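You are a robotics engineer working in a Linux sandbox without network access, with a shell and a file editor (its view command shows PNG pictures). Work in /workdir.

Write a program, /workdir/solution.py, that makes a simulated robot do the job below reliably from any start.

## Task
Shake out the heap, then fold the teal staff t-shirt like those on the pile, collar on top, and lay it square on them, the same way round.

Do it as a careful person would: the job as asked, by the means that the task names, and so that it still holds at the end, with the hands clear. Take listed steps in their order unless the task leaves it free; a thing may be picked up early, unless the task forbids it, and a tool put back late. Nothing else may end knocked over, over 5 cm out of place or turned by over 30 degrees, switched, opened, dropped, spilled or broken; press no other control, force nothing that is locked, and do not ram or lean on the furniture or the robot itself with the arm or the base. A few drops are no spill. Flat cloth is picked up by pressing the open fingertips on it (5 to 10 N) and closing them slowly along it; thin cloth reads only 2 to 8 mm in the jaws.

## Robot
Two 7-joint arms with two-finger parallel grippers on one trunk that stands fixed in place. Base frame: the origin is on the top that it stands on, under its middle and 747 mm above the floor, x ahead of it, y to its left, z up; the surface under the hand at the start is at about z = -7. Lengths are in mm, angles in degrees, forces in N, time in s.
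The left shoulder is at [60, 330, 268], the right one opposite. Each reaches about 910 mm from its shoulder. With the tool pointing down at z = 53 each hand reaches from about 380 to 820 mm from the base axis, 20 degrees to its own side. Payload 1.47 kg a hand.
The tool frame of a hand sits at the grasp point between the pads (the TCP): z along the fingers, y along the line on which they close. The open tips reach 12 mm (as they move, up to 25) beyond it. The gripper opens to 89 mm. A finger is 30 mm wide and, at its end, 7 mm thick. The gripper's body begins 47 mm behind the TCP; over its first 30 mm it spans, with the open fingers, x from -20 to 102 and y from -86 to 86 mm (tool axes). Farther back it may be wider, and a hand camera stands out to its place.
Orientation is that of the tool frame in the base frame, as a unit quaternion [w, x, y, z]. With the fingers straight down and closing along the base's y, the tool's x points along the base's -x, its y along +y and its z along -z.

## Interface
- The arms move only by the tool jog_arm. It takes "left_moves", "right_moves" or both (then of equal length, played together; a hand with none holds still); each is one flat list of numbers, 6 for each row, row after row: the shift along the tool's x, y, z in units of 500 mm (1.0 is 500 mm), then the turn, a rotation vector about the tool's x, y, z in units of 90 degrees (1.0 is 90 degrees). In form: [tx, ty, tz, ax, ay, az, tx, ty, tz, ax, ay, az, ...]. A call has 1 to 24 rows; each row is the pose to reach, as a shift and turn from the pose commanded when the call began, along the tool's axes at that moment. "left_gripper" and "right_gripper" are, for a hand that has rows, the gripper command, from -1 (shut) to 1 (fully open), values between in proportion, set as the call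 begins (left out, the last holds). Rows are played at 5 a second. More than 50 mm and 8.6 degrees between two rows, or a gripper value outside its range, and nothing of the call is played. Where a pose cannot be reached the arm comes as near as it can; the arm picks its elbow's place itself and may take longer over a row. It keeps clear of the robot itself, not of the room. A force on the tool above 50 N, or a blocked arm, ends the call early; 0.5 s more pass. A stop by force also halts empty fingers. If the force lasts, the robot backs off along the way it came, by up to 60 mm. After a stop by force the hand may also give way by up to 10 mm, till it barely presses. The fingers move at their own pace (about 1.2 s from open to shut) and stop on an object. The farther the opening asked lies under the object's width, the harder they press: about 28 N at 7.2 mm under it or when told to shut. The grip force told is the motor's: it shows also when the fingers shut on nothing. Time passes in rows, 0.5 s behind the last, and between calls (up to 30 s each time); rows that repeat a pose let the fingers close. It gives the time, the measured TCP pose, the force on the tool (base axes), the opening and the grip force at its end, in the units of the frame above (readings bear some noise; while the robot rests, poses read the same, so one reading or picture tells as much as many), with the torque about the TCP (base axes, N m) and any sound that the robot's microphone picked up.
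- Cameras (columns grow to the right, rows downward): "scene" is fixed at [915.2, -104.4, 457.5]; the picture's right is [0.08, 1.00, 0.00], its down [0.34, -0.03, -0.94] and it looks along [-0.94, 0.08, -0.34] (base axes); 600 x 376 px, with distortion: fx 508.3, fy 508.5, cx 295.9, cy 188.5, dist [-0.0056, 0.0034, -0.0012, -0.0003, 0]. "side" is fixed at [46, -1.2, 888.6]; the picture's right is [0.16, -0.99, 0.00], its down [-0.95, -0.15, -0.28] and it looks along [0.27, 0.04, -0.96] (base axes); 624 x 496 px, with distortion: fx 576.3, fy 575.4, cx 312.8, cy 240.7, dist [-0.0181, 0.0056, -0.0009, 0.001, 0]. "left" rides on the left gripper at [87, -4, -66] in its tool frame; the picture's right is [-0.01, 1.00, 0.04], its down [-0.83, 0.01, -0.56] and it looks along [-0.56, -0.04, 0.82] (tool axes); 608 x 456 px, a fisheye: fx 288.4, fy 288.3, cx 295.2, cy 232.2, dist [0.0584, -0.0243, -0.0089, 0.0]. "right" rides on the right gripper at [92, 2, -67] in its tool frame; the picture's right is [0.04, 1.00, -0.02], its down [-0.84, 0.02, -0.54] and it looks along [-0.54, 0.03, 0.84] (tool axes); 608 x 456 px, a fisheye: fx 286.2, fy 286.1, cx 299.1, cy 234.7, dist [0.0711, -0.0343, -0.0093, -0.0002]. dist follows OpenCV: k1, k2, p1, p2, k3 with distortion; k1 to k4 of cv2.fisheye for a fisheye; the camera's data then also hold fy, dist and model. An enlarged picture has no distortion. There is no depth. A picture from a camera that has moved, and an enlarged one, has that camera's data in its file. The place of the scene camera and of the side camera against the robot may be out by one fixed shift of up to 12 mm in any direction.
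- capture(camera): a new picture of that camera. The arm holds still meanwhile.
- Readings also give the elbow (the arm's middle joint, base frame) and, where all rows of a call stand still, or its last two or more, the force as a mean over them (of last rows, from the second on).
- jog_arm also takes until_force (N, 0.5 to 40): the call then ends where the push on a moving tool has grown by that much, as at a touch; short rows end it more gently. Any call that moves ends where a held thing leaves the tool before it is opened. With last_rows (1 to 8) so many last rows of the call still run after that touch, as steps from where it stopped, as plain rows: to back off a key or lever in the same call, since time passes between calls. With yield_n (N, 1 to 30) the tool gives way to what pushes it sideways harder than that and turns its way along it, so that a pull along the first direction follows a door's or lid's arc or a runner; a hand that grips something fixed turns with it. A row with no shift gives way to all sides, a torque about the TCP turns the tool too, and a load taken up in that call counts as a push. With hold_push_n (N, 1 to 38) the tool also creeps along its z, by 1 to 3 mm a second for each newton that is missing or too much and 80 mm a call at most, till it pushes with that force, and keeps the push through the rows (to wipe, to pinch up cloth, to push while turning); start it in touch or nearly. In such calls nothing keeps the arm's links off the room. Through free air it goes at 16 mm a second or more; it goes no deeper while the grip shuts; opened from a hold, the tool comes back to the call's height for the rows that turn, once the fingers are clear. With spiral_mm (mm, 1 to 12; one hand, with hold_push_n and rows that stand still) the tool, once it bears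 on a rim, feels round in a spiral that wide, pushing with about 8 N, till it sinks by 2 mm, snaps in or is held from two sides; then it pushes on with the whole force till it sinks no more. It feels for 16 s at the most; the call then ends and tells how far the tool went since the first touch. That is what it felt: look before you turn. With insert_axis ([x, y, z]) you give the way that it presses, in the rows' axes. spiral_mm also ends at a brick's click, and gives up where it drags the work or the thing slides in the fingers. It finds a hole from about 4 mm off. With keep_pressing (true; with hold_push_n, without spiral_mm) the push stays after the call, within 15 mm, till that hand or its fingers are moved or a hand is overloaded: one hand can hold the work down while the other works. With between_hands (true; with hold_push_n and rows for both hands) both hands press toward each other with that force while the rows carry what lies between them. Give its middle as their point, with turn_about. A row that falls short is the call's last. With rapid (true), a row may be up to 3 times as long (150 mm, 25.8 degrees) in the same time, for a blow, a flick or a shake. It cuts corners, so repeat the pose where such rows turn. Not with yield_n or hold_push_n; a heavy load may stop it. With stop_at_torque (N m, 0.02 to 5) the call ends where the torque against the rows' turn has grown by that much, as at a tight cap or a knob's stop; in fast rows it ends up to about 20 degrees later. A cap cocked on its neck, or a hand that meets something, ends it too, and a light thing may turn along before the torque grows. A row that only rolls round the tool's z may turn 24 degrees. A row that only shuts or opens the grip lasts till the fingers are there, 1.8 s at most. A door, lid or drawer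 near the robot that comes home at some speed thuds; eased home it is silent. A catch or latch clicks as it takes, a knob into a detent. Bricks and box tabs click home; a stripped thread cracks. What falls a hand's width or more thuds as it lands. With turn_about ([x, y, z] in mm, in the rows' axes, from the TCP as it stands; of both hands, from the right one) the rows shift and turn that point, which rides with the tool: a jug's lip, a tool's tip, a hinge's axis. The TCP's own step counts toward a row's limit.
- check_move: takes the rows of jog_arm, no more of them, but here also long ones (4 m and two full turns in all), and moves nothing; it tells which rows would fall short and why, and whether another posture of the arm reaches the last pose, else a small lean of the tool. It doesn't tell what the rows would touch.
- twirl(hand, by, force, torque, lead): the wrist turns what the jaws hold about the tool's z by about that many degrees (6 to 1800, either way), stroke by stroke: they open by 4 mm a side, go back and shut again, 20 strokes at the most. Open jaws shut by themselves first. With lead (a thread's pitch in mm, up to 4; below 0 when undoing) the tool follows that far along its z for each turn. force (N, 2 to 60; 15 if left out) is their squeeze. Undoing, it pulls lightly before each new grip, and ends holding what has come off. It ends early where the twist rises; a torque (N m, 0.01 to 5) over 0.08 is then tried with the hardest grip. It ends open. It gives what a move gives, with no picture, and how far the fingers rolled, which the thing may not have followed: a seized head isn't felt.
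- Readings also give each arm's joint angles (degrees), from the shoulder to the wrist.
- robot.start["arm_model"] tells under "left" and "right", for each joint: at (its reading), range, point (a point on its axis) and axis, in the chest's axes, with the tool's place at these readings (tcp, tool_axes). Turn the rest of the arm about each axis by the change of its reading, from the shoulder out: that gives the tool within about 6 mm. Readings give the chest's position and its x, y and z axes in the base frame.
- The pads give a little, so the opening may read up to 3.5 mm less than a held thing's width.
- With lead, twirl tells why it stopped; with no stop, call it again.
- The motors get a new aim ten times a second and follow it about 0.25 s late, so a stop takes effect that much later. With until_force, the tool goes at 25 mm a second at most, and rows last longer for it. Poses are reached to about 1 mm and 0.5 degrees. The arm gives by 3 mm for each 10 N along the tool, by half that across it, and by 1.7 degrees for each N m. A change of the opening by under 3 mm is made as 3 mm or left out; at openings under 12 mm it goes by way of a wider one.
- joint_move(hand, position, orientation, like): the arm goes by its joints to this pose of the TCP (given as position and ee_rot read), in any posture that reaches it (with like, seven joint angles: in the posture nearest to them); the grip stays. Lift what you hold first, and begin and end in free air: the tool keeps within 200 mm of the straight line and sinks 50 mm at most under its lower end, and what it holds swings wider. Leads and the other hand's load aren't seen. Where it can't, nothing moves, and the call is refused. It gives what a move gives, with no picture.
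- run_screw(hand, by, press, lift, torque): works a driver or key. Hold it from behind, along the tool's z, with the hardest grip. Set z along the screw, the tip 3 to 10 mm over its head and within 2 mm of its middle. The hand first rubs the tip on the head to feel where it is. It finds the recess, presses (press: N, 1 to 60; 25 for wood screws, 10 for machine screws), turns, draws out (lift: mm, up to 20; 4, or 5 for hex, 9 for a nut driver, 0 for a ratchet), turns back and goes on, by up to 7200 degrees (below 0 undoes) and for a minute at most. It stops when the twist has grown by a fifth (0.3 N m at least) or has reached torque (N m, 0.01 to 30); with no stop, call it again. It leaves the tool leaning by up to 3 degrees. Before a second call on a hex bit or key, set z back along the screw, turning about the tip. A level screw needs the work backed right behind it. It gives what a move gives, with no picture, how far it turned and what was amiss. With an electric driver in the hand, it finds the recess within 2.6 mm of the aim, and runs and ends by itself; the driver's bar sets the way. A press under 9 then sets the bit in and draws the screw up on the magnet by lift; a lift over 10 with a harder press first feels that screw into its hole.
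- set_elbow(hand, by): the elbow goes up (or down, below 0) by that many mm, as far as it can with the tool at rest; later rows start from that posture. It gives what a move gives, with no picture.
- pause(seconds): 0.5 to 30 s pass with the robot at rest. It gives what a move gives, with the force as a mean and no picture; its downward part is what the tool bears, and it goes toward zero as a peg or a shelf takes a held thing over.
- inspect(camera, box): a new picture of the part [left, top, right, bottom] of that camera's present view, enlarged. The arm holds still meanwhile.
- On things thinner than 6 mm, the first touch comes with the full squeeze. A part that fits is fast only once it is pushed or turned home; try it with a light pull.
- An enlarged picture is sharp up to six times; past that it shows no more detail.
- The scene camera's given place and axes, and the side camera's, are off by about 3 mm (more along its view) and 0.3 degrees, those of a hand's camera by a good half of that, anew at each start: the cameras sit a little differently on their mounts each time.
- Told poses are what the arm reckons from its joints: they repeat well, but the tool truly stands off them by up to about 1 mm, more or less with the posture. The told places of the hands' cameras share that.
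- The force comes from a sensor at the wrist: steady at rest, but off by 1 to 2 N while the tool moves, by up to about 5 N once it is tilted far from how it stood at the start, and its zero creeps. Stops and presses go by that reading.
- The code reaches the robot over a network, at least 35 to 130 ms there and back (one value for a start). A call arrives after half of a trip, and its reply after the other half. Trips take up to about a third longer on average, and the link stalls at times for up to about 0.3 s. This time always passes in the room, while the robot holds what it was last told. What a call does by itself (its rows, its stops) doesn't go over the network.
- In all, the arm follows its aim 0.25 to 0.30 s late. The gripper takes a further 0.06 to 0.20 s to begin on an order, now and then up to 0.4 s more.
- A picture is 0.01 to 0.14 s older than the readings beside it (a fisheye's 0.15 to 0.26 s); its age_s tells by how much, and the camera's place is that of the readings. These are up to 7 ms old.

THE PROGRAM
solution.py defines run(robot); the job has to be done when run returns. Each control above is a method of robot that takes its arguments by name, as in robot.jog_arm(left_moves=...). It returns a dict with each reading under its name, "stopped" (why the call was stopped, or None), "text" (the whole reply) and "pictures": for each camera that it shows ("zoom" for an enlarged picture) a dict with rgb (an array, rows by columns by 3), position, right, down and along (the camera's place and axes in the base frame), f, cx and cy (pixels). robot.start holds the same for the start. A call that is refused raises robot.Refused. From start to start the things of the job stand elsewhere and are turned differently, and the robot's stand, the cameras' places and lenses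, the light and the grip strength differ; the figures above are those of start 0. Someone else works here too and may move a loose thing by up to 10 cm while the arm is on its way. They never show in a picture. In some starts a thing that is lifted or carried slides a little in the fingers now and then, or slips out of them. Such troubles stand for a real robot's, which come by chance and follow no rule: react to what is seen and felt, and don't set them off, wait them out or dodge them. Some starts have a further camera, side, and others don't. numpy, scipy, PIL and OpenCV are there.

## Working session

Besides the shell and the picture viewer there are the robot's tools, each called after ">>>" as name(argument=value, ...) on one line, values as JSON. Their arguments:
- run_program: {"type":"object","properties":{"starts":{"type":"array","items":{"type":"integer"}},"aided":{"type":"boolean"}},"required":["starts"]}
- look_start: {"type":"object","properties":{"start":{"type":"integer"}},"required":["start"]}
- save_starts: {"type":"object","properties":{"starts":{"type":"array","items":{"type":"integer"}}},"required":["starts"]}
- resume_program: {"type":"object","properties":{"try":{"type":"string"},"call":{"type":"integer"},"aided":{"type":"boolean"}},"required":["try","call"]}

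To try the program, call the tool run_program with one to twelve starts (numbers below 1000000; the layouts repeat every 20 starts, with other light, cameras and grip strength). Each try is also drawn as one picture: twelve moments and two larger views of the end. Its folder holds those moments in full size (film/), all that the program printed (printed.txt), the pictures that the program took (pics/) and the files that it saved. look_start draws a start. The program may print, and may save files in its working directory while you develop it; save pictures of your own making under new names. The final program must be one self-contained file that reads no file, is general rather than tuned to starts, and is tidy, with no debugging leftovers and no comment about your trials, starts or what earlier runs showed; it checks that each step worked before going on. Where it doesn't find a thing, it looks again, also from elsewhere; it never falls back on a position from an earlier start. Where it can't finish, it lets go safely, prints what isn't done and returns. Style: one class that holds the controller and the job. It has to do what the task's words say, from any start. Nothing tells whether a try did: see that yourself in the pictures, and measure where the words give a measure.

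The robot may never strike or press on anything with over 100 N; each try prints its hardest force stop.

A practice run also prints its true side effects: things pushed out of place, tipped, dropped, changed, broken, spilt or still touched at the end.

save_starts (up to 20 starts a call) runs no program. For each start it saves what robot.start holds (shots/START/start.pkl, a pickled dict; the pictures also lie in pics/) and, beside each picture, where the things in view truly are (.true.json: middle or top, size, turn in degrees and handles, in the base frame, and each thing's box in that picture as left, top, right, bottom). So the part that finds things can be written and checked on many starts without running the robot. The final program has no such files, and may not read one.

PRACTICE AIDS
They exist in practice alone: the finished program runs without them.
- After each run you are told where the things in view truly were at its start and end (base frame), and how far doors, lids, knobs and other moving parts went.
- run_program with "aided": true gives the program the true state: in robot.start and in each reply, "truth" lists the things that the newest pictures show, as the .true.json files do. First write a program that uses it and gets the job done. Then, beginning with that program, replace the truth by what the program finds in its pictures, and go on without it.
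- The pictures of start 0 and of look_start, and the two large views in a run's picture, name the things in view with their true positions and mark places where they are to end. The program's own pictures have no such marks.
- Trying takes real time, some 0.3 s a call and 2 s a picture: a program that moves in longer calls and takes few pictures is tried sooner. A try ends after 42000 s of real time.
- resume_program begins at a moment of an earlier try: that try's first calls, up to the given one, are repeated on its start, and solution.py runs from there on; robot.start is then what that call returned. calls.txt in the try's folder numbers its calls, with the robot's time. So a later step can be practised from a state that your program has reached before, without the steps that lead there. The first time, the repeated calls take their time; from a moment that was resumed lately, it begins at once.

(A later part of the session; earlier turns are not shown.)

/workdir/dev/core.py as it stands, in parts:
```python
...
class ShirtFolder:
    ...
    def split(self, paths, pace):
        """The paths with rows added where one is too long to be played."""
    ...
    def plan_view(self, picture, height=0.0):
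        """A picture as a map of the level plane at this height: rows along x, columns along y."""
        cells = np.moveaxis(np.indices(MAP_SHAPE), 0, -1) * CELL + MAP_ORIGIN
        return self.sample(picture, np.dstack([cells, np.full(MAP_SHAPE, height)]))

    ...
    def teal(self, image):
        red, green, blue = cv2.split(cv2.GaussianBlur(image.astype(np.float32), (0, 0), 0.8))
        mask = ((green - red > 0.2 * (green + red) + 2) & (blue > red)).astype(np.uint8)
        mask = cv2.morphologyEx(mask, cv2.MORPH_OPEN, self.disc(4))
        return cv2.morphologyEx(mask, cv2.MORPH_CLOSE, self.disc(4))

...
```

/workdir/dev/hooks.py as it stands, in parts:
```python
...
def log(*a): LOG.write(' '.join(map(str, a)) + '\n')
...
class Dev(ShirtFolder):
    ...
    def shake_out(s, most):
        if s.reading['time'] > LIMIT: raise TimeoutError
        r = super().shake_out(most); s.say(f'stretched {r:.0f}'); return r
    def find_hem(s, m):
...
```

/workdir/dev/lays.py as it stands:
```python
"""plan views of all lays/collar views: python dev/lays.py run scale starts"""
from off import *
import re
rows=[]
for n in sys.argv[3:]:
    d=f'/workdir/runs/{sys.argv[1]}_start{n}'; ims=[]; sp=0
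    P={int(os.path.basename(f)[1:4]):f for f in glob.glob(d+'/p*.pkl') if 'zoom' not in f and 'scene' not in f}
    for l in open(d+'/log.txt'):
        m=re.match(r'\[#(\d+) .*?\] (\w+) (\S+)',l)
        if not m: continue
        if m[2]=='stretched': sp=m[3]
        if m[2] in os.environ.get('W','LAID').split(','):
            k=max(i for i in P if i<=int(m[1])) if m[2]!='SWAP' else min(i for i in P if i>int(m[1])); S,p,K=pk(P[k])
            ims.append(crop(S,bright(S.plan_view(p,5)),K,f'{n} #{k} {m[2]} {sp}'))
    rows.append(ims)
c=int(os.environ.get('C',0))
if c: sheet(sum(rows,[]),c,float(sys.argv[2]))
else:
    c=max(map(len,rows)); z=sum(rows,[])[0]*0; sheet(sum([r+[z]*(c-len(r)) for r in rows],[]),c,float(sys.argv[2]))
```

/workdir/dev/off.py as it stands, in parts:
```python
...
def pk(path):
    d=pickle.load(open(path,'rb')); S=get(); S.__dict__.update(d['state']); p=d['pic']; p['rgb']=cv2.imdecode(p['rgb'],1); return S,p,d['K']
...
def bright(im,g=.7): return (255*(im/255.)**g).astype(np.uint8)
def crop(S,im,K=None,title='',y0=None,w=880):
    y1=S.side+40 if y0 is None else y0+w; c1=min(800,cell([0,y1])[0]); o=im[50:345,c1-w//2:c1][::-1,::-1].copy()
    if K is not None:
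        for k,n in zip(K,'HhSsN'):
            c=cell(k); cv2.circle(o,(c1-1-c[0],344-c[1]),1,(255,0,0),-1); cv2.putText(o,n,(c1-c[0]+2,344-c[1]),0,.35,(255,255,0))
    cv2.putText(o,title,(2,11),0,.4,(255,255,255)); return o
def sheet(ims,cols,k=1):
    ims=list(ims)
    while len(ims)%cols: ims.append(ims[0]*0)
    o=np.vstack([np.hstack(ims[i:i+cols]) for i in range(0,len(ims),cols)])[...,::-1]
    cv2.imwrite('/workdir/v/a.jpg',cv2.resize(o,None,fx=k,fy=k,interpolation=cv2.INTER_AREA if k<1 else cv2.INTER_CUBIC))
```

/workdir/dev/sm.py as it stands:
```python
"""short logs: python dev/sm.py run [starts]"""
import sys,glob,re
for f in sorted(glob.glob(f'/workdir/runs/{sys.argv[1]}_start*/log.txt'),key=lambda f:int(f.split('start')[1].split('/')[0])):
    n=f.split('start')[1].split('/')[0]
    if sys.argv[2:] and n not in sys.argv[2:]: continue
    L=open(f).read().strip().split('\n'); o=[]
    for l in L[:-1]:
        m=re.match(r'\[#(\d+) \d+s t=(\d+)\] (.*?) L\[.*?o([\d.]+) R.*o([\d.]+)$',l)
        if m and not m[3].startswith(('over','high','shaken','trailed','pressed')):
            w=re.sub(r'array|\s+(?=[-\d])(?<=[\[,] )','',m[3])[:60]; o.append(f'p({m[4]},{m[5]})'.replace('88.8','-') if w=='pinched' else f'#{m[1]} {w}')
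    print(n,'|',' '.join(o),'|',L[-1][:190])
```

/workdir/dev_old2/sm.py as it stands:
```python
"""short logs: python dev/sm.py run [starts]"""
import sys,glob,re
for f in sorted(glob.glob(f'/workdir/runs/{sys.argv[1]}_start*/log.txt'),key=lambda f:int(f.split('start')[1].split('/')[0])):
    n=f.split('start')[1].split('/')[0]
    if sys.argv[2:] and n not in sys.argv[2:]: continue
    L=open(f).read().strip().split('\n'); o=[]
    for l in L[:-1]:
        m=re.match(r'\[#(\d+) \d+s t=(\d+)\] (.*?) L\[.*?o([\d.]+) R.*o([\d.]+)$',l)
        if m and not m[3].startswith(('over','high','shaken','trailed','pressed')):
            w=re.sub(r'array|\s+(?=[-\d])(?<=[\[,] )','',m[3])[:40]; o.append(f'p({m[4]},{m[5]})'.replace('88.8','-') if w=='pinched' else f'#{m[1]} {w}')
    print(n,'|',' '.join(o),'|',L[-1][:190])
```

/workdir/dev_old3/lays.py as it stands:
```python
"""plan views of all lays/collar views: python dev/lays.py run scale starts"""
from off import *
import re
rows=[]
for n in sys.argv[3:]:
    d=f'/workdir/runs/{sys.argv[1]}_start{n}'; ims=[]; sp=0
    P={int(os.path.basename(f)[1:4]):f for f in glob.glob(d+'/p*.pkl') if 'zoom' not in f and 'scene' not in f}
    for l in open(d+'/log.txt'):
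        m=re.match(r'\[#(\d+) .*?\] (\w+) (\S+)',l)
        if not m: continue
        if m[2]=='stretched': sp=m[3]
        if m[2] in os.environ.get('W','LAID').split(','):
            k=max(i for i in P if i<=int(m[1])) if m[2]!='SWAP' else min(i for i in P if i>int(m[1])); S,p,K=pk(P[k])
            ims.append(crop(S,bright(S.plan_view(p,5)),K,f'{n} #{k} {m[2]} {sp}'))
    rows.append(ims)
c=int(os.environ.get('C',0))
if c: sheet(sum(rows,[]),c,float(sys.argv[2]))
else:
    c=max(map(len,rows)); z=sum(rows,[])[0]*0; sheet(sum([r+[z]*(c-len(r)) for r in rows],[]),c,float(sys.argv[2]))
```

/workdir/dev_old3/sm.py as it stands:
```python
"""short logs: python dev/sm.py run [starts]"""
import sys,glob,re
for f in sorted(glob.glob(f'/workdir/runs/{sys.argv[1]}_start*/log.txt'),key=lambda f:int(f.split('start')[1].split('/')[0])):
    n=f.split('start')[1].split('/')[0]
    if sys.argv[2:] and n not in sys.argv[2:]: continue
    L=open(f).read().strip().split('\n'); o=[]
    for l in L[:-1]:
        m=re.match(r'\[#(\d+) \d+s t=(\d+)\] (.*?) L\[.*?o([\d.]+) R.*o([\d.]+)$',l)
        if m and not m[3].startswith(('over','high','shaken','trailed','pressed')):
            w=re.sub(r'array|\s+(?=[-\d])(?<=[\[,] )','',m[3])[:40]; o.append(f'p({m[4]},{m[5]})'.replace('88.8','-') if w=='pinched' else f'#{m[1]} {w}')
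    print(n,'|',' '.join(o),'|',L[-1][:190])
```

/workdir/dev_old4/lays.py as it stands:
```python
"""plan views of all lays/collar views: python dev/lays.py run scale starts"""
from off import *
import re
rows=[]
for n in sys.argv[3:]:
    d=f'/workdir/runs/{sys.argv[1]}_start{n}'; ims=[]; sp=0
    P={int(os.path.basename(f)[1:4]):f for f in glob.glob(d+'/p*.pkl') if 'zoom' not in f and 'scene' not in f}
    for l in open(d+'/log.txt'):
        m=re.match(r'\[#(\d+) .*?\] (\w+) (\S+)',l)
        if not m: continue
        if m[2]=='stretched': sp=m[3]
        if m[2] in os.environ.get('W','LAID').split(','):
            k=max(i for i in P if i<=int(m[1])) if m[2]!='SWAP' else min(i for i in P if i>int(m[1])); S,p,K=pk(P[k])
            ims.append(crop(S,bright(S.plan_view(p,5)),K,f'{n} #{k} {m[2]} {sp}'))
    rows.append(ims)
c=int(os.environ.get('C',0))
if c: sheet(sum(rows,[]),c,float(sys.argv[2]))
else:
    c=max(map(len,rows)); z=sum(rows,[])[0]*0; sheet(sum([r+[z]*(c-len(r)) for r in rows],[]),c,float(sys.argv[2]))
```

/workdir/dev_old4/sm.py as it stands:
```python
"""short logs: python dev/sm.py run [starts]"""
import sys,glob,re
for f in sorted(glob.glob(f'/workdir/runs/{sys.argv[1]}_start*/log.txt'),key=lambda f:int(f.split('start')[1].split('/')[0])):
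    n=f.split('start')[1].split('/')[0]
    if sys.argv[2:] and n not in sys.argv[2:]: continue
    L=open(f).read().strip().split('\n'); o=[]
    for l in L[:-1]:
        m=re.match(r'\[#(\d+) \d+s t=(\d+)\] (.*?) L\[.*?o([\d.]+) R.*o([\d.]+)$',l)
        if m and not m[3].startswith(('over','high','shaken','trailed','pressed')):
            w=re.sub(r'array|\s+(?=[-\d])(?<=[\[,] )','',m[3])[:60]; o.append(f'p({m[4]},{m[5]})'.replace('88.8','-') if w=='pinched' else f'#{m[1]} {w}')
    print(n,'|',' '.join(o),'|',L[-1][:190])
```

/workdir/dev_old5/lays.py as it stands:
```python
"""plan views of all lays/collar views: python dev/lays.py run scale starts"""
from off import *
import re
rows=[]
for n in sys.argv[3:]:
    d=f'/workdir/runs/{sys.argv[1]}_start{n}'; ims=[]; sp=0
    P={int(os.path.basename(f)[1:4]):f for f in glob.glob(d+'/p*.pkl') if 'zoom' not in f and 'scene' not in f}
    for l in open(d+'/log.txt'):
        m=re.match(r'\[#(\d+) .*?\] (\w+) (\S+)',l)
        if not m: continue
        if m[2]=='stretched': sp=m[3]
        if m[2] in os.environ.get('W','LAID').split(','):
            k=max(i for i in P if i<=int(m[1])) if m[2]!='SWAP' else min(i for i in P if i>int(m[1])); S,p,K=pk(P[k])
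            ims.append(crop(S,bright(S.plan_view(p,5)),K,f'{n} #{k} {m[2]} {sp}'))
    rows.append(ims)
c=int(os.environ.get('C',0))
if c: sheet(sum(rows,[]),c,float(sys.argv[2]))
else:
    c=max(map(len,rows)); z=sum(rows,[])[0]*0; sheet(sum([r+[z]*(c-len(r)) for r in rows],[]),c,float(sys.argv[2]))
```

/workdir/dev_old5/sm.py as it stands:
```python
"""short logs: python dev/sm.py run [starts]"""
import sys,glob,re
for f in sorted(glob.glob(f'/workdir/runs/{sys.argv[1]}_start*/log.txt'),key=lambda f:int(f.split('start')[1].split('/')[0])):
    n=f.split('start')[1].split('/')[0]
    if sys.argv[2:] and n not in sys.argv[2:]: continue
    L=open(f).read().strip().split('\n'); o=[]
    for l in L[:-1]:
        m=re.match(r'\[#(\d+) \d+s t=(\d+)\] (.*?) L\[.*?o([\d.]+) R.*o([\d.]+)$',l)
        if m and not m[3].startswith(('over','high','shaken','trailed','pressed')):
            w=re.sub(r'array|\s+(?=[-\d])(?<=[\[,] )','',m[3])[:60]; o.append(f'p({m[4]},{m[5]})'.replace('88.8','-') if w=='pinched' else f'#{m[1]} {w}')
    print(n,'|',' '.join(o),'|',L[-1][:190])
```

>>> run_program(starts=[80,81,82,83,86,88,89,92,94,97,98,99], aided=true)

```text
start 80: the program ran to its end; ended at 309 s after 155 calls; force stops 0; side effects: staff tee is still touched; picture: runs/016_start80/film.png
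truly, at the start (base frame, mm): teal staff t-shirt middle [278.0, -43.0, 32.0], its own corners (two of the hem, then the upper outer ends) [[282.0, 49.0, -5.0], [319.0, -49.0, -5.0], [163.0, 23.0, 7.0], [355.0, 30.0, -6.0]], the middle of its top edge [271.0, -162.0, -2.0], 13% lying open; folded teal t-shirt middle [374.0, -372.0, 29.0]; folded teal t-shirt middle [379.0, -379.0, 11.0]; shirt board middle [378.0, -377.0, -3.0], turned 76.0 degrees
truly, at the end (base frame, mm): teal staff t-shirt middle [295.0, 32.0, 8.0], its own corners (two of the hem, then the upper outer ends) [[564.0, -148.0, -5.0], [465.0, 303.0, 5.0], [208.0, 343.0, -6.0], [258.0, -292.0, 49.0]], the middle of its top edge [252.0, 26.0, -1.0], 54% lying open; folded teal t-shirt middle [374.0, -372.0, 29.0]; shirt board middle [378.0, -377.0, -3.0], turned 76.0 degrees; folded teal t-shirt middle [379.0, -379.0, 10.0]
Setback: the left arm has no room at [560. 264. 609.].

start 81: the program ran to its end; ended at 310 s after 146 calls; force stops 0; side effects: staff tee is still touched; picture: runs/016_start81/film.png
truly, at the start (base frame, mm): teal staff t-shirt middle [302.0, 123.0, 33.0], its own corners (two of the hem, then the upper outer ends) [[229.0, 224.0, -2.0], [227.0, 165.0, 18.0], [182.0, 204.0, 6.0], [370.0, 174.0, -6.0]], the middle of its top edge [260.0, 6.0, -2.0], 14% lying open; folded teal t-shirt middle [345.0, -284.0, 29.0]; folded teal t-shirt middle [352.0, -290.0, 10.0]; shirt board middle [350.0, -288.0, -3.0], turned 89.0 degrees
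truly, at the end (base frame, mm): teal staff t-shirt middle [299.0, 208.0, 16.0], its own corners (two of the hem, then the upper outer ends) [[493.0, 436.0, -5.0], [541.0, 76.0, -6.0], [203.0, 14.0, 10.0], [304.0, 460.0, 66.0]], the middle of its top edge [294.0, 76.0, 28.0], 39% lying open; folded teal t-shirt middle [345.0, -284.0, 29.0]; shirt board middle [350.0, -288.0, -3.0], turned 89.0 degrees; folded teal t-shirt middle [352.0, -290.0, 10.0]

start 82: the program ran to its end; ended at 323 s after 156 calls; force stops 0; side effects: staff tee is still touched; picture: runs/016_start82/film.png
truly, at the start (base frame, mm): teal staff t-shirt middle [282.0, 173.0, 43.0], its own corners (two of the hem, then the upper outer ends) [[268.0, 266.0, 3.0], [301.0, 164.0, 1.0], [152.0, 246.0, 11.0], [337.0, 246.0, 1.0]], the middle of its top edge [257.0, 62.0, 4.0], 12% lying open; folded teal t-shirt middle [368.0, -188.0, 36.0]; folded teal t-shirt middle [375.0, -193.0, 17.0]; shirt board middle [373.0, -191.0, 4.0], turned 99.0 degrees
truly, at the end (base frame, mm): teal staff t-shirt middle [426.0, 336.0, -1.0], its own corners (two of the hem, then the upper outer ends) [[313.0, 90.0, 12.0], [207.0, 534.0, 88.0], [585.0, 580.0, 18.0], [640.0, 151.0, -20.0]], the middle of its top edge [601.0, 376.0, -132.0], 60% lying open; folded teal t-shirt middle [368.0, -188.0, 35.0]; folded teal t-shirt middle [375.0, -193.0, 17.0]; shirt board middle [373.0, -191.0, 4.0], turned 99.0 degrees

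start 83: the program ran to its end; ended at 245 s after 118 calls; force stops 0; side effects: none; picture: runs/016_start83/film.png
truly, at the start (base frame, mm): teal staff t-shirt middle [299.0, 49.0, 32.0], its own corners (two of the hem, then the upper outer ends) [[298.0, 99.0, -6.0], [312.0, -7.0, -6.0], [167.0, 128.0, -6.0], [362.0, 66.0, -6.0]], the middle of its top edge [191.0, 17.0, -6.0], 14% lying open; folded teal t-shirt middle [333.0, -317.0, 29.0]; folded teal t-shirt middle [339.0, -323.0, 10.0]; shirt board middle [337.0, -321.0, -3.0], turned 88.0 degrees
truly, at the end (base frame, mm): teal staff t-shirt middle [346.0, -315.0, 53.0], its own corners (two of the hem, then the upper outer ends) [[169.0, -417.0, 37.0], [226.0, -281.0, 53.0], [308.0, -367.0, 55.0], [312.0, -265.0, 39.0]], the middle of its top edge [187.0, -290.0, 45.0], 26% lying open
The shirt lies folded on the pile.

start 86: the program ran to its end; ended at 318 s after 155 calls; force stops 0; side effects: staff tee is still touched; picture: runs/016_start86/film.png
truly, at the start (base frame, mm): teal staff t-shirt middle [288.0, 114.0, 37.0], its own corners (two of the hem, then the upper outer ends) [[286.0, 208.0, -3.0], [305.0, 102.0, -5.0], [168.0, 203.0, 5.0], [352.0, 178.0, -5.0]], the middle of its top edge [249.0, 7.0, -2.0], 12% lying open; folded teal t-shirt middle [362.0, -224.0, 30.0]; folded teal t-shirt middle [368.0, -230.0, 11.0]; shirt board middle [367.0, -228.0, -2.0], turned 88.0 degrees
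truly, at the end (base frame, mm): teal staff t-shirt middle [308.0, 176.0, 16.0], its own corners (two of the hem, then the upper outer ends) [[277.0, 469.0, 92.0], [554.0, 359.0, 9.0], [360.0, 233.0, 13.0], [346.0, -5.0, -4.0]], the middle of its top edge [277.0, -82.0, 36.0], 32% lying open

start 88: the program ran to its end; ended at 307 s after 148 calls; force stops 0; side effects: staff tee is still touched; picture: runs/016_start88/film.png
truly, at the start (base frame, mm): teal staff t-shirt middle [195.0, 172.0, 42.0], its own corners (two of the hem, then the upper outer ends) [[209.0, 80.0, 1.0], [176.0, 182.0, -1.0], [325.0, 101.0, 10.0], [140.0, 100.0, -1.0]], the middle of its top edge [219.0, 284.0, 2.0], 12% lying open; folded teal t-shirt middle [351.0, -177.0, 34.0]; folded teal t-shirt middle [358.0, -182.0, 15.0]; shirt board middle [356.0, -180.0, 2.0], turned 94.0 degrees
truly, at the end (base frame, mm): teal staff t-shirt middle [254.0, 173.0, 19.0], its own corners (two of the hem, then the upper outer ends) [[284.0, 264.0, 2.0], [205.0, 506.0, 11.0], [491.0, 320.0, -1.0], [277.0, -50.0, 59.0]], the middle of its top edge [364.0, -34.0, 18.0], 42% lying open; folded teal t-shirt middle [351.0, -177.0, 34.0]; folded teal t-shirt middle [358.0, -182.0, 15.0]; shirt board middle [356.0, -180.0, 2.0], turned 94.0 degrees; orange plug middle [236.0, -412.0, 9.0], turned 93.0 degrees; blue plug middle [210.0, -432.0, 9.0], turned 94.0 degrees; green plug middle [225.0, -449.0, 9.0], turned 94.0 degrees; yellow plug middle [189.0, -469.0, 9.0], turned 94.0 degrees; red plug middle [214.0, -486.0, 9.0], turned 94.0 degrees

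start 89: the program ran to its end; ended at 311 s after 154 calls; force stops 0; side effects: staff tee is still touched; picture: runs/016_start89/film.png
truly, at the start (base frame, mm): teal staff t-shirt middle [240.0, -63.0, 42.0], its own corners (two of the hem, then the upper outer ends) [[251.0, -156.0, 2.0], [222.0, -53.0, 0.0], [368.0, -139.0, 10.0], [183.0, -133.0, -1.0]], the middle of its top edge [268.0, 48.0, 3.0], 12% lying open; folded teal t-shirt middle [389.0, -449.0, 34.0]; folded teal t-shirt middle [396.0, -454.0, 15.0]; shirt board middle [394.0, -453.0, 2.0], turned 95.0 degrees
truly, at the end (base frame, mm): teal staff t-shirt middle [217.0, 155.0, 33.0], its own corners (two of the hem, then the upper outer ends) [[160.0, 148.0, 0.0], [184.0, 181.0, 0.0], [110.0, 198.0, -1.0], [249.0, -114.0, 90.0]], the middle of its top edge [206.0, 139.0, 26.0], 15% lying open; folded teal t-shirt middle [389.0, -449.0, 34.0]; folded teal t-shirt middle [396.0, -454.0, 15.0]; shirt board middle [394.0, -453.0, 2.0], turned 95.0 degrees
Setback: row 1 steps farther than a row can; nothing moved.

start 92: the program ran to its end; ended at 322 s after 155 calls; force stops 0; side effects: staff tee is still touched; picture: runs/016_start92/film.png
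truly, at the start (base frame, mm): teal staff t-shirt middle [224.0, 148.0, 42.0], its own corners (two of the hem, then the upper outer ends) [[238.0, 56.0, 2.0], [205.0, 158.0, 0.0], [354.0, 76.0, 10.0], [169.0, 76.0, -1.0]], the middle of its top edge [249.0, 259.0, 3.0], 12% lying open; folded teal t-shirt middle [372.0, -193.0, 34.0]; folded teal t-shirt middle [379.0, -198.0, 15.0]; shirt board middle [377.0, -197.0, 2.0], turned 97.0 degrees
truly, at the end (base frame, mm): teal staff t-shirt middle [281.0, 255.0, 19.0], its own corners (two of the hem, then the upper outer ends) [[270.0, -73.0, 73.0], [357.0, 154.0, 11.0], [201.0, 468.0, 49.0], [525.0, 220.0, 2.0]], the middle of its top edge [249.0, 479.0, 0.0], 34% lying open; folded teal t-shirt middle [372.0, -193.0, 34.0]; shirt board middle [377.0, -197.0, 2.0], turned 97.0 degrees; folded teal t-shirt middle [379.0, -198.0, 15.0]
Setback: stopped in row 13 (left hand): the held thing left the tool; the commanded pose is now the measured one.

start 94: the program ran to its end; ended at 331 s after 145 calls; force stops 0; side effects: staff tee is still touched; picture: runs/016_start94/film.png
truly, at the start (base frame, mm): teal staff t-shirt middle [290.0, 120.0, 31.0], its own corners (two of the hem, then the upper outer ends) [[310.0, 212.0, -7.0], [247.0, 137.0, 10.0], [190.0, 206.0, 2.0], [373.0, 178.0, -8.0]], the middle of its top edge [263.0, 10.0, -5.0], 12% lying open; folded teal t-shirt middle [361.0, -254.0, 27.0]; folded teal t-shirt middle [367.0, -260.0, 8.0]; shirt board middle [365.0, -258.0, -5.0], turned 81.0 degrees
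truly, at the end (base frame, mm): teal staff t-shirt middle [331.0, 175.0, 6.0], its own corners (two of the hem, then the upper outer ends) [[268.0, -4.0, 1.0], [472.0, 58.0, -7.0], [581.0, 368.0, 1.0], [367.0, 252.0, -3.0]], the middle of its top edge [290.0, 444.0, 28.0], 43% lying open; folded teal t-shirt middle [361.0, -254.0, 27.0]; shirt board middle [365.0, -258.0, -5.0], turned 81.0 degrees; folded teal t-shirt middle [367.0, -260.0, 8.0]

start 97: the program ran to its end; ended at 319 s after 162 calls; force stops 0; side effects: none; picture: runs/016_start97/film.png
truly, at the start (base frame, mm): teal staff t-shirt middle [290.0, 122.0, 39.0], its own corners (two of the hem, then the upper outer ends) [[287.0, 216.0, -1.0], [307.0, 110.0, -3.0], [170.0, 209.0, 7.0], [353.0, 187.0, -4.0]], the middle of its top edge [252.0, 14.0, 0.0], 12% lying open; folded teal t-shirt middle [354.0, -255.0, 31.0]
truly, at the end (base frame, mm): teal staff t-shirt middle [464.0, 221.0, 5.0], its own corners (two of the hem, then the upper outer ends) [[526.0, 105.0, 37.0], [558.0, 395.0, 17.0], [497.0, 464.0, 6.0], [489.0, -31.0, 8.0]], the middle of its top edge [600.0, 240.0, -3.0], 40% lying open
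Setback: the shirt didn't halve to the pile's length.

start 98: the program ran to its end; ended at 224 s after 109 calls; force stops 0; side effects: none; picture: runs/016_start98/film.png
truly, at the start (base frame, mm): teal staff t-shirt middle [235.0, 106.0, 36.0], its own corners (two of the hem, then the upper outer ends) [[243.0, 12.0, -4.0], [216.0, 116.0, -6.0], [360.0, 26.0, 4.0], [175.0, 37.0, -6.0]], the middle of its top edge [266.0, 215.0, -3.0], 12% lying open; folded teal t-shirt middle [347.0, -244.0, 29.0]
truly, at the end (base frame, mm): teal staff t-shirt middle [370.0, -243.0, 51.0], its own corners (two of the hem, then the upper outer ends) [[238.0, -269.0, 40.0], [226.0, -224.0, 40.0], [322.0, -295.0, 54.0], [323.0, -194.0, 39.0]], the middle of its top edge [206.0, -246.0, 44.0], 25% lying open
The shirt lies folded on the pile.

start 99: the program ran to its end; ended at 309 s after 149 calls; force stops 0; side effects: staff tee is still touched; picture: runs/016_start99/film.png
truly, at the start (base frame, mm): teal staff t-shirt middle [241.0, 3.0, 38.0], its own corners (two of the hem, then the upper outer ends) [[246.0, -90.0, -2.0], [223.0, 14.0, -4.0], [364.0, -80.0, 6.0], [180.0, -64.0, -5.0]], the middle of its top edge [275.0, 112.0, -1.0], 12% lying open; folded teal t-shirt middle [351.0, -296.0, 30.0]; folded teal t-shirt middle [357.0, -302.0, 11.0]; shirt board middle [355.0, -300.0, -2.0], turned 90.0 degrees
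truly, at the end (base frame, mm): teal staff t-shirt middle [287.0, 161.0, 16.0], its own corners (two of the hem, then the upper outer ends) [[373.0, -76.0, 4.0], [236.0, -74.0, 3.0], [554.0, 224.0, -1.0], [239.0, 366.0, 82.0]], the middle of its top edge [256.0, 372.0, -2.0], 36% lying open
```

```bash
cd /workdir && cp -r dev dev_old5 && python dev/sm.py 016 | sed 's/PILEMOVED[^p]*//; s/#[0-9]* //g; s/stretched/\n   S/g; s/LAID False/L-/g; s/LAID True/L+/g; s/DRAWN /D/g'
```

```text
80 | p(8.4,88.9) hang 569 p(6.1,4.2) hang 751 p(4.2,2.3) 
   S 682 D55 z375 [-58. -64.] L- p(4.2,0.0) p(4.2,4.2) 
   S 682 D55 z424 [-56. -143.] L+ p(3.0,1.9) 
   S 473 D2 z439 [-12. -22.] COLLAR [602.  62.] true [595. 104.] True SWAP x p(4.2,6.8) TROUBLE the left arm has no room at [560. 264. 609.] hang 762 p(3.4,4.6) 
   S 682 D55 z369 [-70. 135.] L- p(4.6,3.4) 
   S 681 D55 z426 [-50. -155.] L+ p(4.2,2.3) | [5731s t=309] TimeoutError() L[475,251,26] F[-1.1,0.1,5.6] o4.2 R[550,-158,25] F[-1.1,0.3,6.9] o2.3
81 | p(8.7,88.7) hang 659 p(6.1,4.3) hang 767 p(6.7,4.1) 
   S 682 D55 z265 [-240.   48.] L- p(6.1,4.1) 
   S 581 D55 z265 [-206.  111.] L- p(3.2,2.3) 
   S 674 D55 z265 [-208.  114.] L- p(2.3,2.3) 
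   S 676 D55 z265 [-208.  116.] L- p(2.0,3.5) 
   S 600 D55 z265 [-232.   54.] L- p(4.1,3.5) 
   S 462 D2 z339 [-72. -78.] COLLAR None true [489.  91.] False D55 z339 [-70. -81.] L- p(3.5,4.9) 
   S 669 D55 z265 [-200.  119.] L- p(3.5,3.5) 
   S 471 D2 z402 [  -8. -125.] COLLAR None true [253.  87.] True D55 z447 [-76. -127.] L- p(2.9,4.3) | [6511s t=310] TimeoutError() L[246,486,110] F[-0.0,0.1,0.1] o2.9 R[527,133,26] F[-0.8,-0.5,5.9] o4.3
82 | p(10.8,-) hang 491 p(8.4,6.8) hang 752 p(4.8,6.4) 
   S 682 D55 z367 [-58.  88.] L- p(4.4,4.0) 
   S 582 D55 z420 [-38. -142.] L- p(4.8,3.6) 
   S 605 D55 z431 [-102. -127.] L+ p(4.0,2.8) 
   S 472 D2 z338 [-144. -169.] COLLAR None true [627. 332.] False D55 z338 [-150. -171.] L- p(7.6,2.8) 
   S 682 D55 z386 [-52. -34.] L- p(6.0,4.0) 
   S 636 D55 z420 [-54. -153.] L+ p(4.0,4.0) 
   S 463 D2 z338 [-172. -153.] COLLAR None true [629. 337.] False D55 z338 [-172. -154.] L- p(3.6,4.4) | [6551s t=323] TimeoutError() L[244,504,111] F[-0.2,0.0,0.1] o3.6 R[600,86,28] F[-0.8,-0.2,5.3] o4.4
83 | p(13.2,-) hang 422 p(10.8,8.1) hang 723 p(4.8,6.9) 
   S 681 D55 z265 [-210. -131.] L- p(3.9,2.7) 
   S 435 D2 z428 [-8. -27.] COLLAR [610. 174.] true [606. 201.] True SWAP x p(4.8,4.8) 
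   S 435 D2 z451 [-20.  73.] COLLAR [594. 182.] true [593. 189.] False CLOTH 656 p(3.6,5.7) HALVED [308. 423.] p(7.2,6.9) TURNED (134,340) DRAPED x | [5125s t=245] DONE L[450,181,490] F[0.0,-0.1,0.1] o88.8 R[450,-283,491] F[-0.2,0.3,-0.2] o88.8
86 | p(7.2,88.9) hang 537 p(6.1,9.5) hang 684 p(4.6,8.4) 
   S 667 D55 z265 [-180.  -75.] L- p(4.2,4.6) 
   S 538 D55 z466 [-54. 147.] L- p(4.2,4.2) 
   S 682 D55 z358 [-64. -117.] L- p(4.2,4.2) 
   S 682 D55 z426 [-70. -173.] L+ p(2.3,3.4) 
   S 469 D2 z441 [8. 34.] COLLAR None true [614. 233.] False D55 z496 [-70.  13.] L- p(2.3,2.7) 
   S 682 D55 z265 [-76.   2.] L- p(4.2,2.3) 
   S 677 D55 z265 [-204.  267.] L- p(3.4,6.1) | [6713s t=318] TimeoutError() L[246,480,110] F[-0.3,0.5,0.0] o3.4 R[445,295,29] F[1.1,-0.1,5.5] o6.1
88 | p(7.2,88.7) hang 761 p(7.2,6.1) hang 803 p(5.5,6.1) 
   S 682 D55 z341 [-64. -144.] L- p(3.5,4.3) 
   S 682 D55 z424 [-50. -178.] L+ p(4.1,2.3) 
   S 463 D2 z372 [-186. -132.] COLLAR None true [580. 314.] False D55 z372 [-188. -134.] L- p(3.5,4.1) 
   S 682 D55 z362 [-58. 101.] L- p(4.1,3.2) 
   S 682 D55 z399 [-50. 145.] L+ p(2.3,4.3) 
   S 444 D2 z373 [-214.  -25.] COLLAR None true [586. 270.] False D55 z373 [-216.  -15.] L- p(2.3,5.5) 
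   S 682 D55 z370 [-60.  76.] L- p(4.1,3.2) | [6611s t=307] TimeoutError() L[495,286,26] F[0.3,-0.3,5.5] o4.1 R[245,-79,110] F[-0.1,-0.2,0.5] o3.2
89 | p(6.8,-) hang 730 p(5.1,6.5) hang 712 p(7.3,5.1) 
   S 670 D55 z265 [-310.  -43.] L- p(5.9,4.3) 
   S 425 D2 z347 [-30. 182.] COLLAR None true [233. 247.] False D55 z420 [-64. 188.] L+ p(3.2,4.3) 
   S 428 D2 z430 [-10. -35.] COLLAR [585.  67.] true [584.  79.] False CLOTH 629 p(4.9,4.3) HALVED [313. 458.] p(7.6,8.1) TURNED (138,352) TROUBLE row 1 steps farther than a row can; nothing moved hang 426 p(5.9,4.1) 
   S 458 D2 z347 [-438.  283.] COLLAR None true [221. 161.] False D55 z347 [-436.  283.] L- p(6.5,4.1) 
   S 326 D55 z347 [-386.  423.] L- p(4.9,4.9) 
   S 338 D55 z347 [-426.  -25.] L- p(6.8,4.3) | [6541s t=311] TimeoutError() L[278,143,36] F[0.7,-1.1,6.2] o6.8 R[248,-111,108] F[0.1,1.9,-0.6] o4.3
92 | p(6.0,-) hang 731 p(5.2,10.0) hang 675 p(6.0,8.8) 
   S 634 D55 z265 [-230.  109.] L- p(3.6,7.6) 
   S 538 D55 z330 [-106.  109.] L- p(3.6,6.0) 
   S 657 D55 z395 [-52. -160.] L+ p(3.6,3.6) 
   S 449 D2 z355 [-266.   15.] COLLAR None true [604. 277.] False D55 z355 [-264.   17.] L- p(5.6,3.6) 
   S 682 D55 z364 [-62. -89.] L- p(4.4,4.0) 
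   S 653 D55 z401 [-50. -177.] L+ p(3.2,2.4) TROUBLE stopped in row 13 (left hand): the held thing left t hang 792 p(4.8,2.0) 
   S 682 D55 z320 [-60. -21.] L- p(4.4,3.6) | [6698s t=322] TimeoutError() L[247,481,109] F[0.1,-0.0,1.0] o4.4 R[526,192,27] F[-0.9,-1.1,5.7] o3.6
94 | p(9.5,88.7) hang 482 p(7.9,6.5) hang 726 p(11.5,5.9) 
   S 663 D55 z266 [-238.   93.] L- p(6.8,5.2) 
   S 571 D55 z265 [-270.  126.] L- p(4.9,10.1) 
   S 506 D55 z330 [-232.  300.] L- p(5.9,8.5) 
   S 621 D55 z265 [-102.  -40.] L- p(4.9,3.6) 
   S 494 D2 z384 [-6. -2.] COLLAR None true [328.  -4.] True D55 z429 [-68.  -1.] L- p(4.0,3.6) 
   S 682 D55 z265 [-276.   19.] L+ p(4.0,3.6) 
   S 434 D2 z342 [-84. -26.] COLLAR None true [520. 304.] False D55 z342 [-82. -25.] L- p(4.3,3.2) 
   S 576 D55 z265 [-218.  116.] L- p(2.3,4.3) | [7446s t=331] TimeoutError() L[245,466,111] F[-0.3,-0.3,-0.7] o2.3 R[487,32,27] F[-0.1,-0.6,6.7] o4.3
97 | p(7.3,-) hang 525 p(6.5,8.1) hang 710 p(5.1,6.5) 
   S 682 D55 z300 [-62.  29.] L- p(5.1,4.1) 
   S 549 D55 z495 [-42.   6.] L- p(4.1,1.9) 
   S 682 D55 z434 [-74. -195.] L+ p(4.1,3.2) 
   S 475 D2 z366 [-122. -161.] COLLAR None true [618. 317.] False D55 z366 [-124. -161.] L- p(3.5,2.7) 
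   S 682 D55 z381 [-52. -62.] L- p(3.2,4.1) 
   S 648 D55 z430 [-72. -191.] L+ p(5.1,2.7) 
   S 452 D2 z466 [-10. -14.] COLLAR [593. 257.] true [593. 270.] False CLOTH 671 HALVED None TROUBLE the shirt didn't halve to the pile's length | [6521s t=319] TimeoutError() L[452,252,491] F[-0.2,-0.3,-0.3] o88.3 R[452,-241,489] F[-0.6,0.2,0.3] o88.8
98 | p(5.2,-) hang 739 p(3.6,4.4) hang 770 p(8.0,3.6) 
   S 682 D55 z328 [-58.  11.] L- p(6.8,3.2) 
   S 584 D55 z424 [-86. 121.] L+ p(3.2,3.6) 
   S 463 D2 z451 [-12.  33.] COLLAR [585. 236.] true [583. 207.] False CLOTH 650 p(6.0,4.0) HALVED [327. 477.] p(6.8,6.0) TURNED (130,362) DRAPED x | [4563s t=223] DONE L[450,239,490] F[-0.6,-0.2,-0.1] o88.8 R[449,-244,489] F[0.2,-0.1,0.0] o88.8
99 | p(6.5,88.7) hang 748 p(6.5,8.2) hang 755 p(4.8,7.5) 
   S 683 D55 z265 [-98. -181.] L- p(4.4,3.7) 
   S 682 D55 z424 [-56. -173.] L+ p(2.0,3.1) 
   S 458 D2 z344 [-140. -197.] COLLAR None true [608. 155.] False D55 z344 [-230. -155.] L- p(1.7,2.4) 
   S 682 D55 z386 [-60. 114.] L- p(4.1,2.0) 
   S 682 D55 z414 [-62. -181.] L+ p(4.1,2.4) 
   S 455 D2 z366 [-182. -166.] COLLAR None true [621. 224.] False D55 z366 [-186. -164.] L- p(4.8,2.4) 
   S 514 D55 z480 [-54. 121.] L- p(4.1,4.8) | [5989s t=309] TimeoutError() L[245,374,111] F[-0.2,-0.0,0.6] o4.1 R[526,235,26] F[0.0,-1.4,5.9] o4.8
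```

```bash
cd /workdir/dev && W=COLLAR C=6 python lays.py 016 0.72 80 81 82 83 86 88 89 92 94 97 98 99
```

```text
(no output)
```

View /workdir/v/a.jpg

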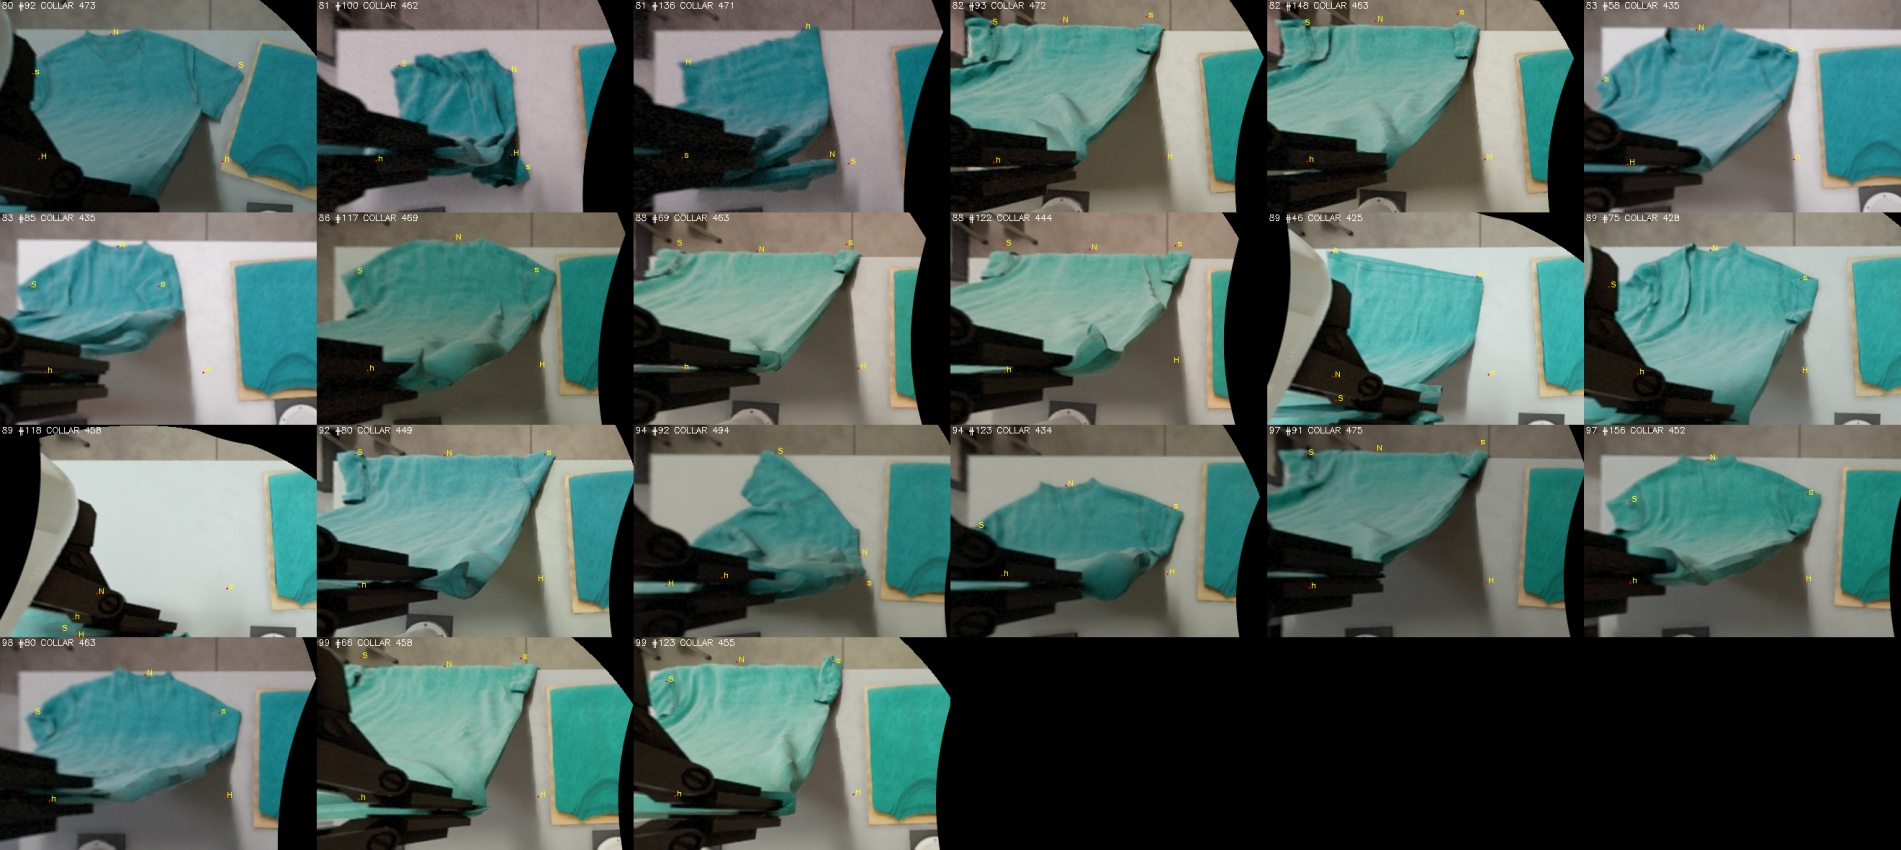

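```bash
cd /workdir/dev && C=8 python lays.py 016 0.54 80 81 82 86 89 92 94 97
```

```text
(no output)
```

View /workdir/v/a.jpg

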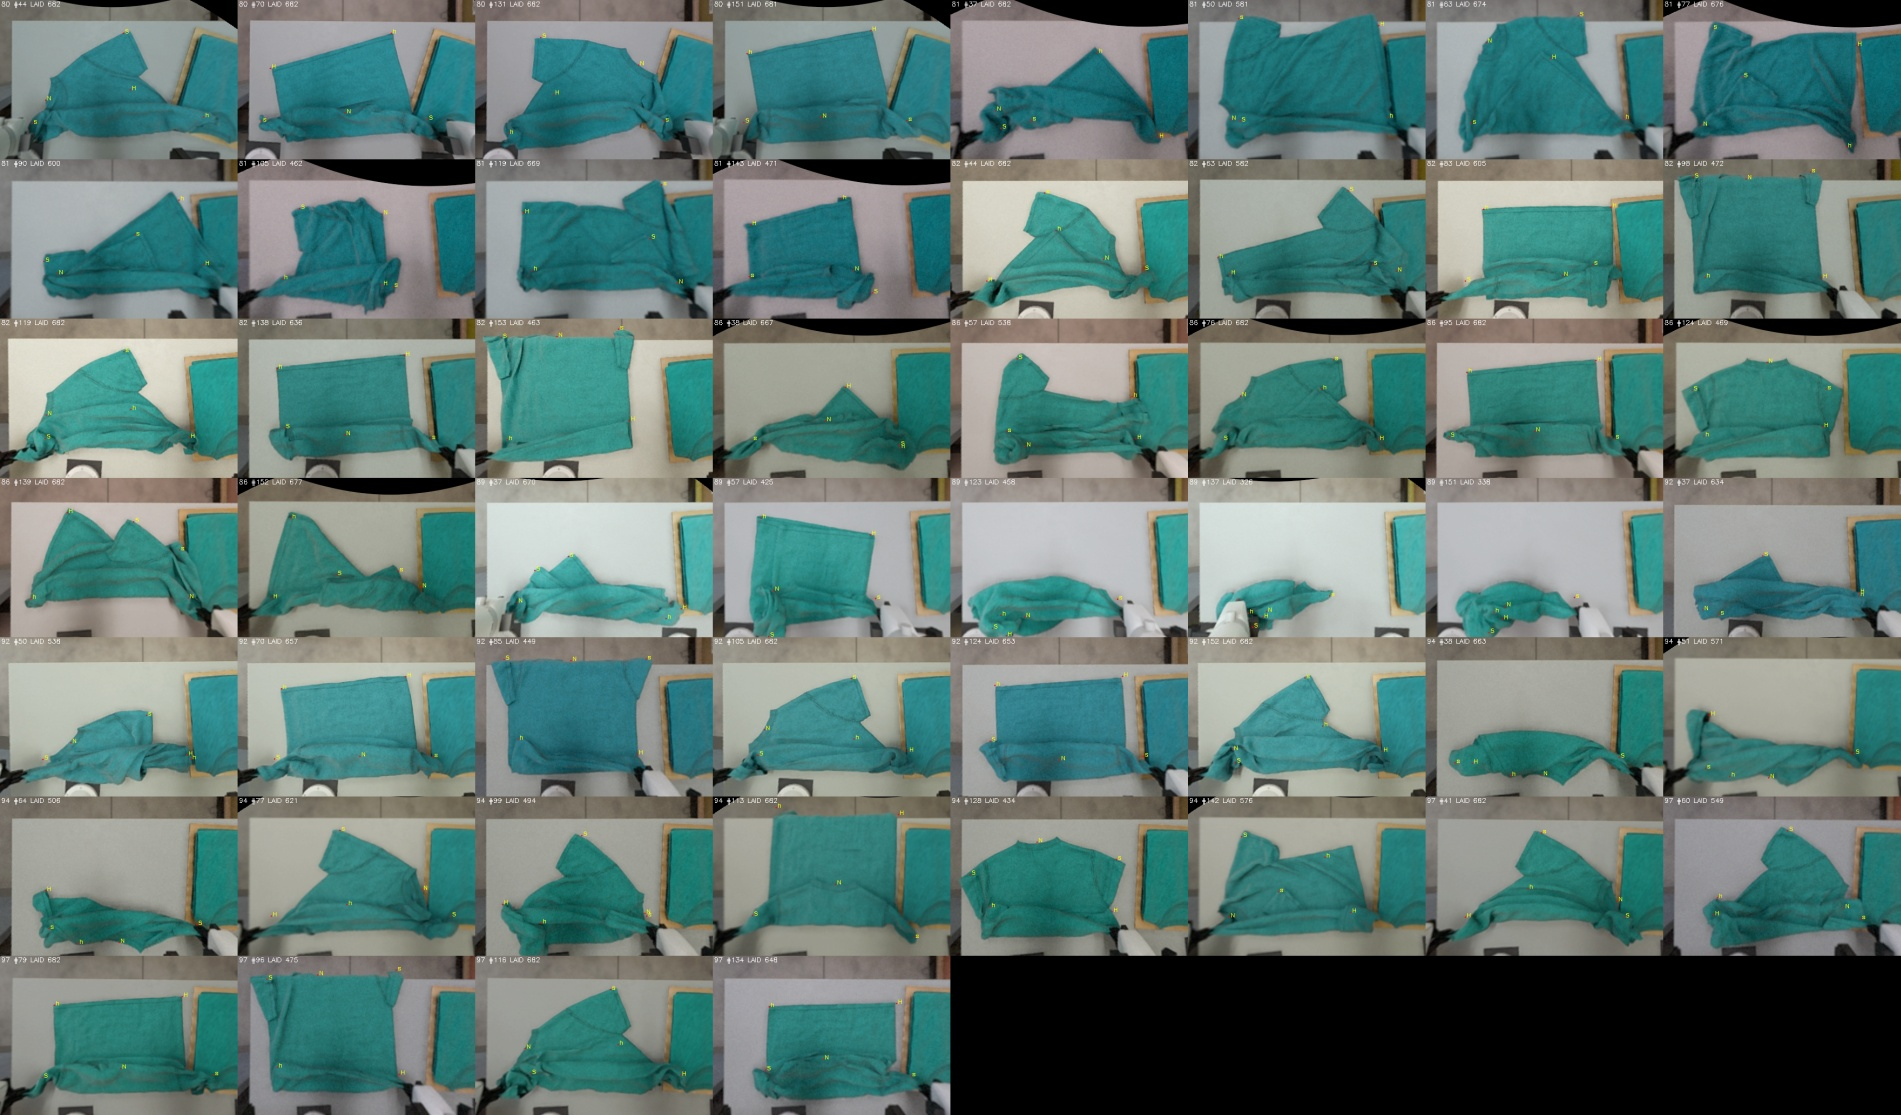

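```bash
cd /workdir/dev && cat > drawn.py <<'EOF'
from off import *
import re
def drawn(run,starts=None,word='DRAWN'):
    for d in sorted(glob.glob(f'/workdir/runs/{run}_start*')):
        n=d.split('start')[1]
        if starts and n not in starts: continue
        P={int(os.path.basename(f)[1:4]):f for f in glob.glob(d+'/p*.pkl') if 'zoom' not in f and 'scene' not in f}
        for l in open(d+'/log.txt'):
            m=re.match(r'\[#(\d+) .*?\] (\w+) (\S+)',l)
            if m and m[2]==word:
                k=max(i for i in P if i<=int(m[1])); yield (f'{n} #{k}',)+pk(P[k])
if __name__=='__main__':
    ims=[]
    for name,S,p,K in drawn(sys.argv[1],sys.argv[3:]):
        v=S.plan_view(p,4); m=S.teal(v); im=bright(v); cv2.drawContours(im,cv2.findContours(m,cv2.RETR_LIST,cv2.CHAIN_APPROX_NONE)[0],-1,(255,0,0),1)
        ims.append(crop(S,im,K,name))
    sheet(ims,6,float(sys.argv[2]))
EOF
python drawn.py 016 0.72 81 94 88
```

```text
(no output)
```

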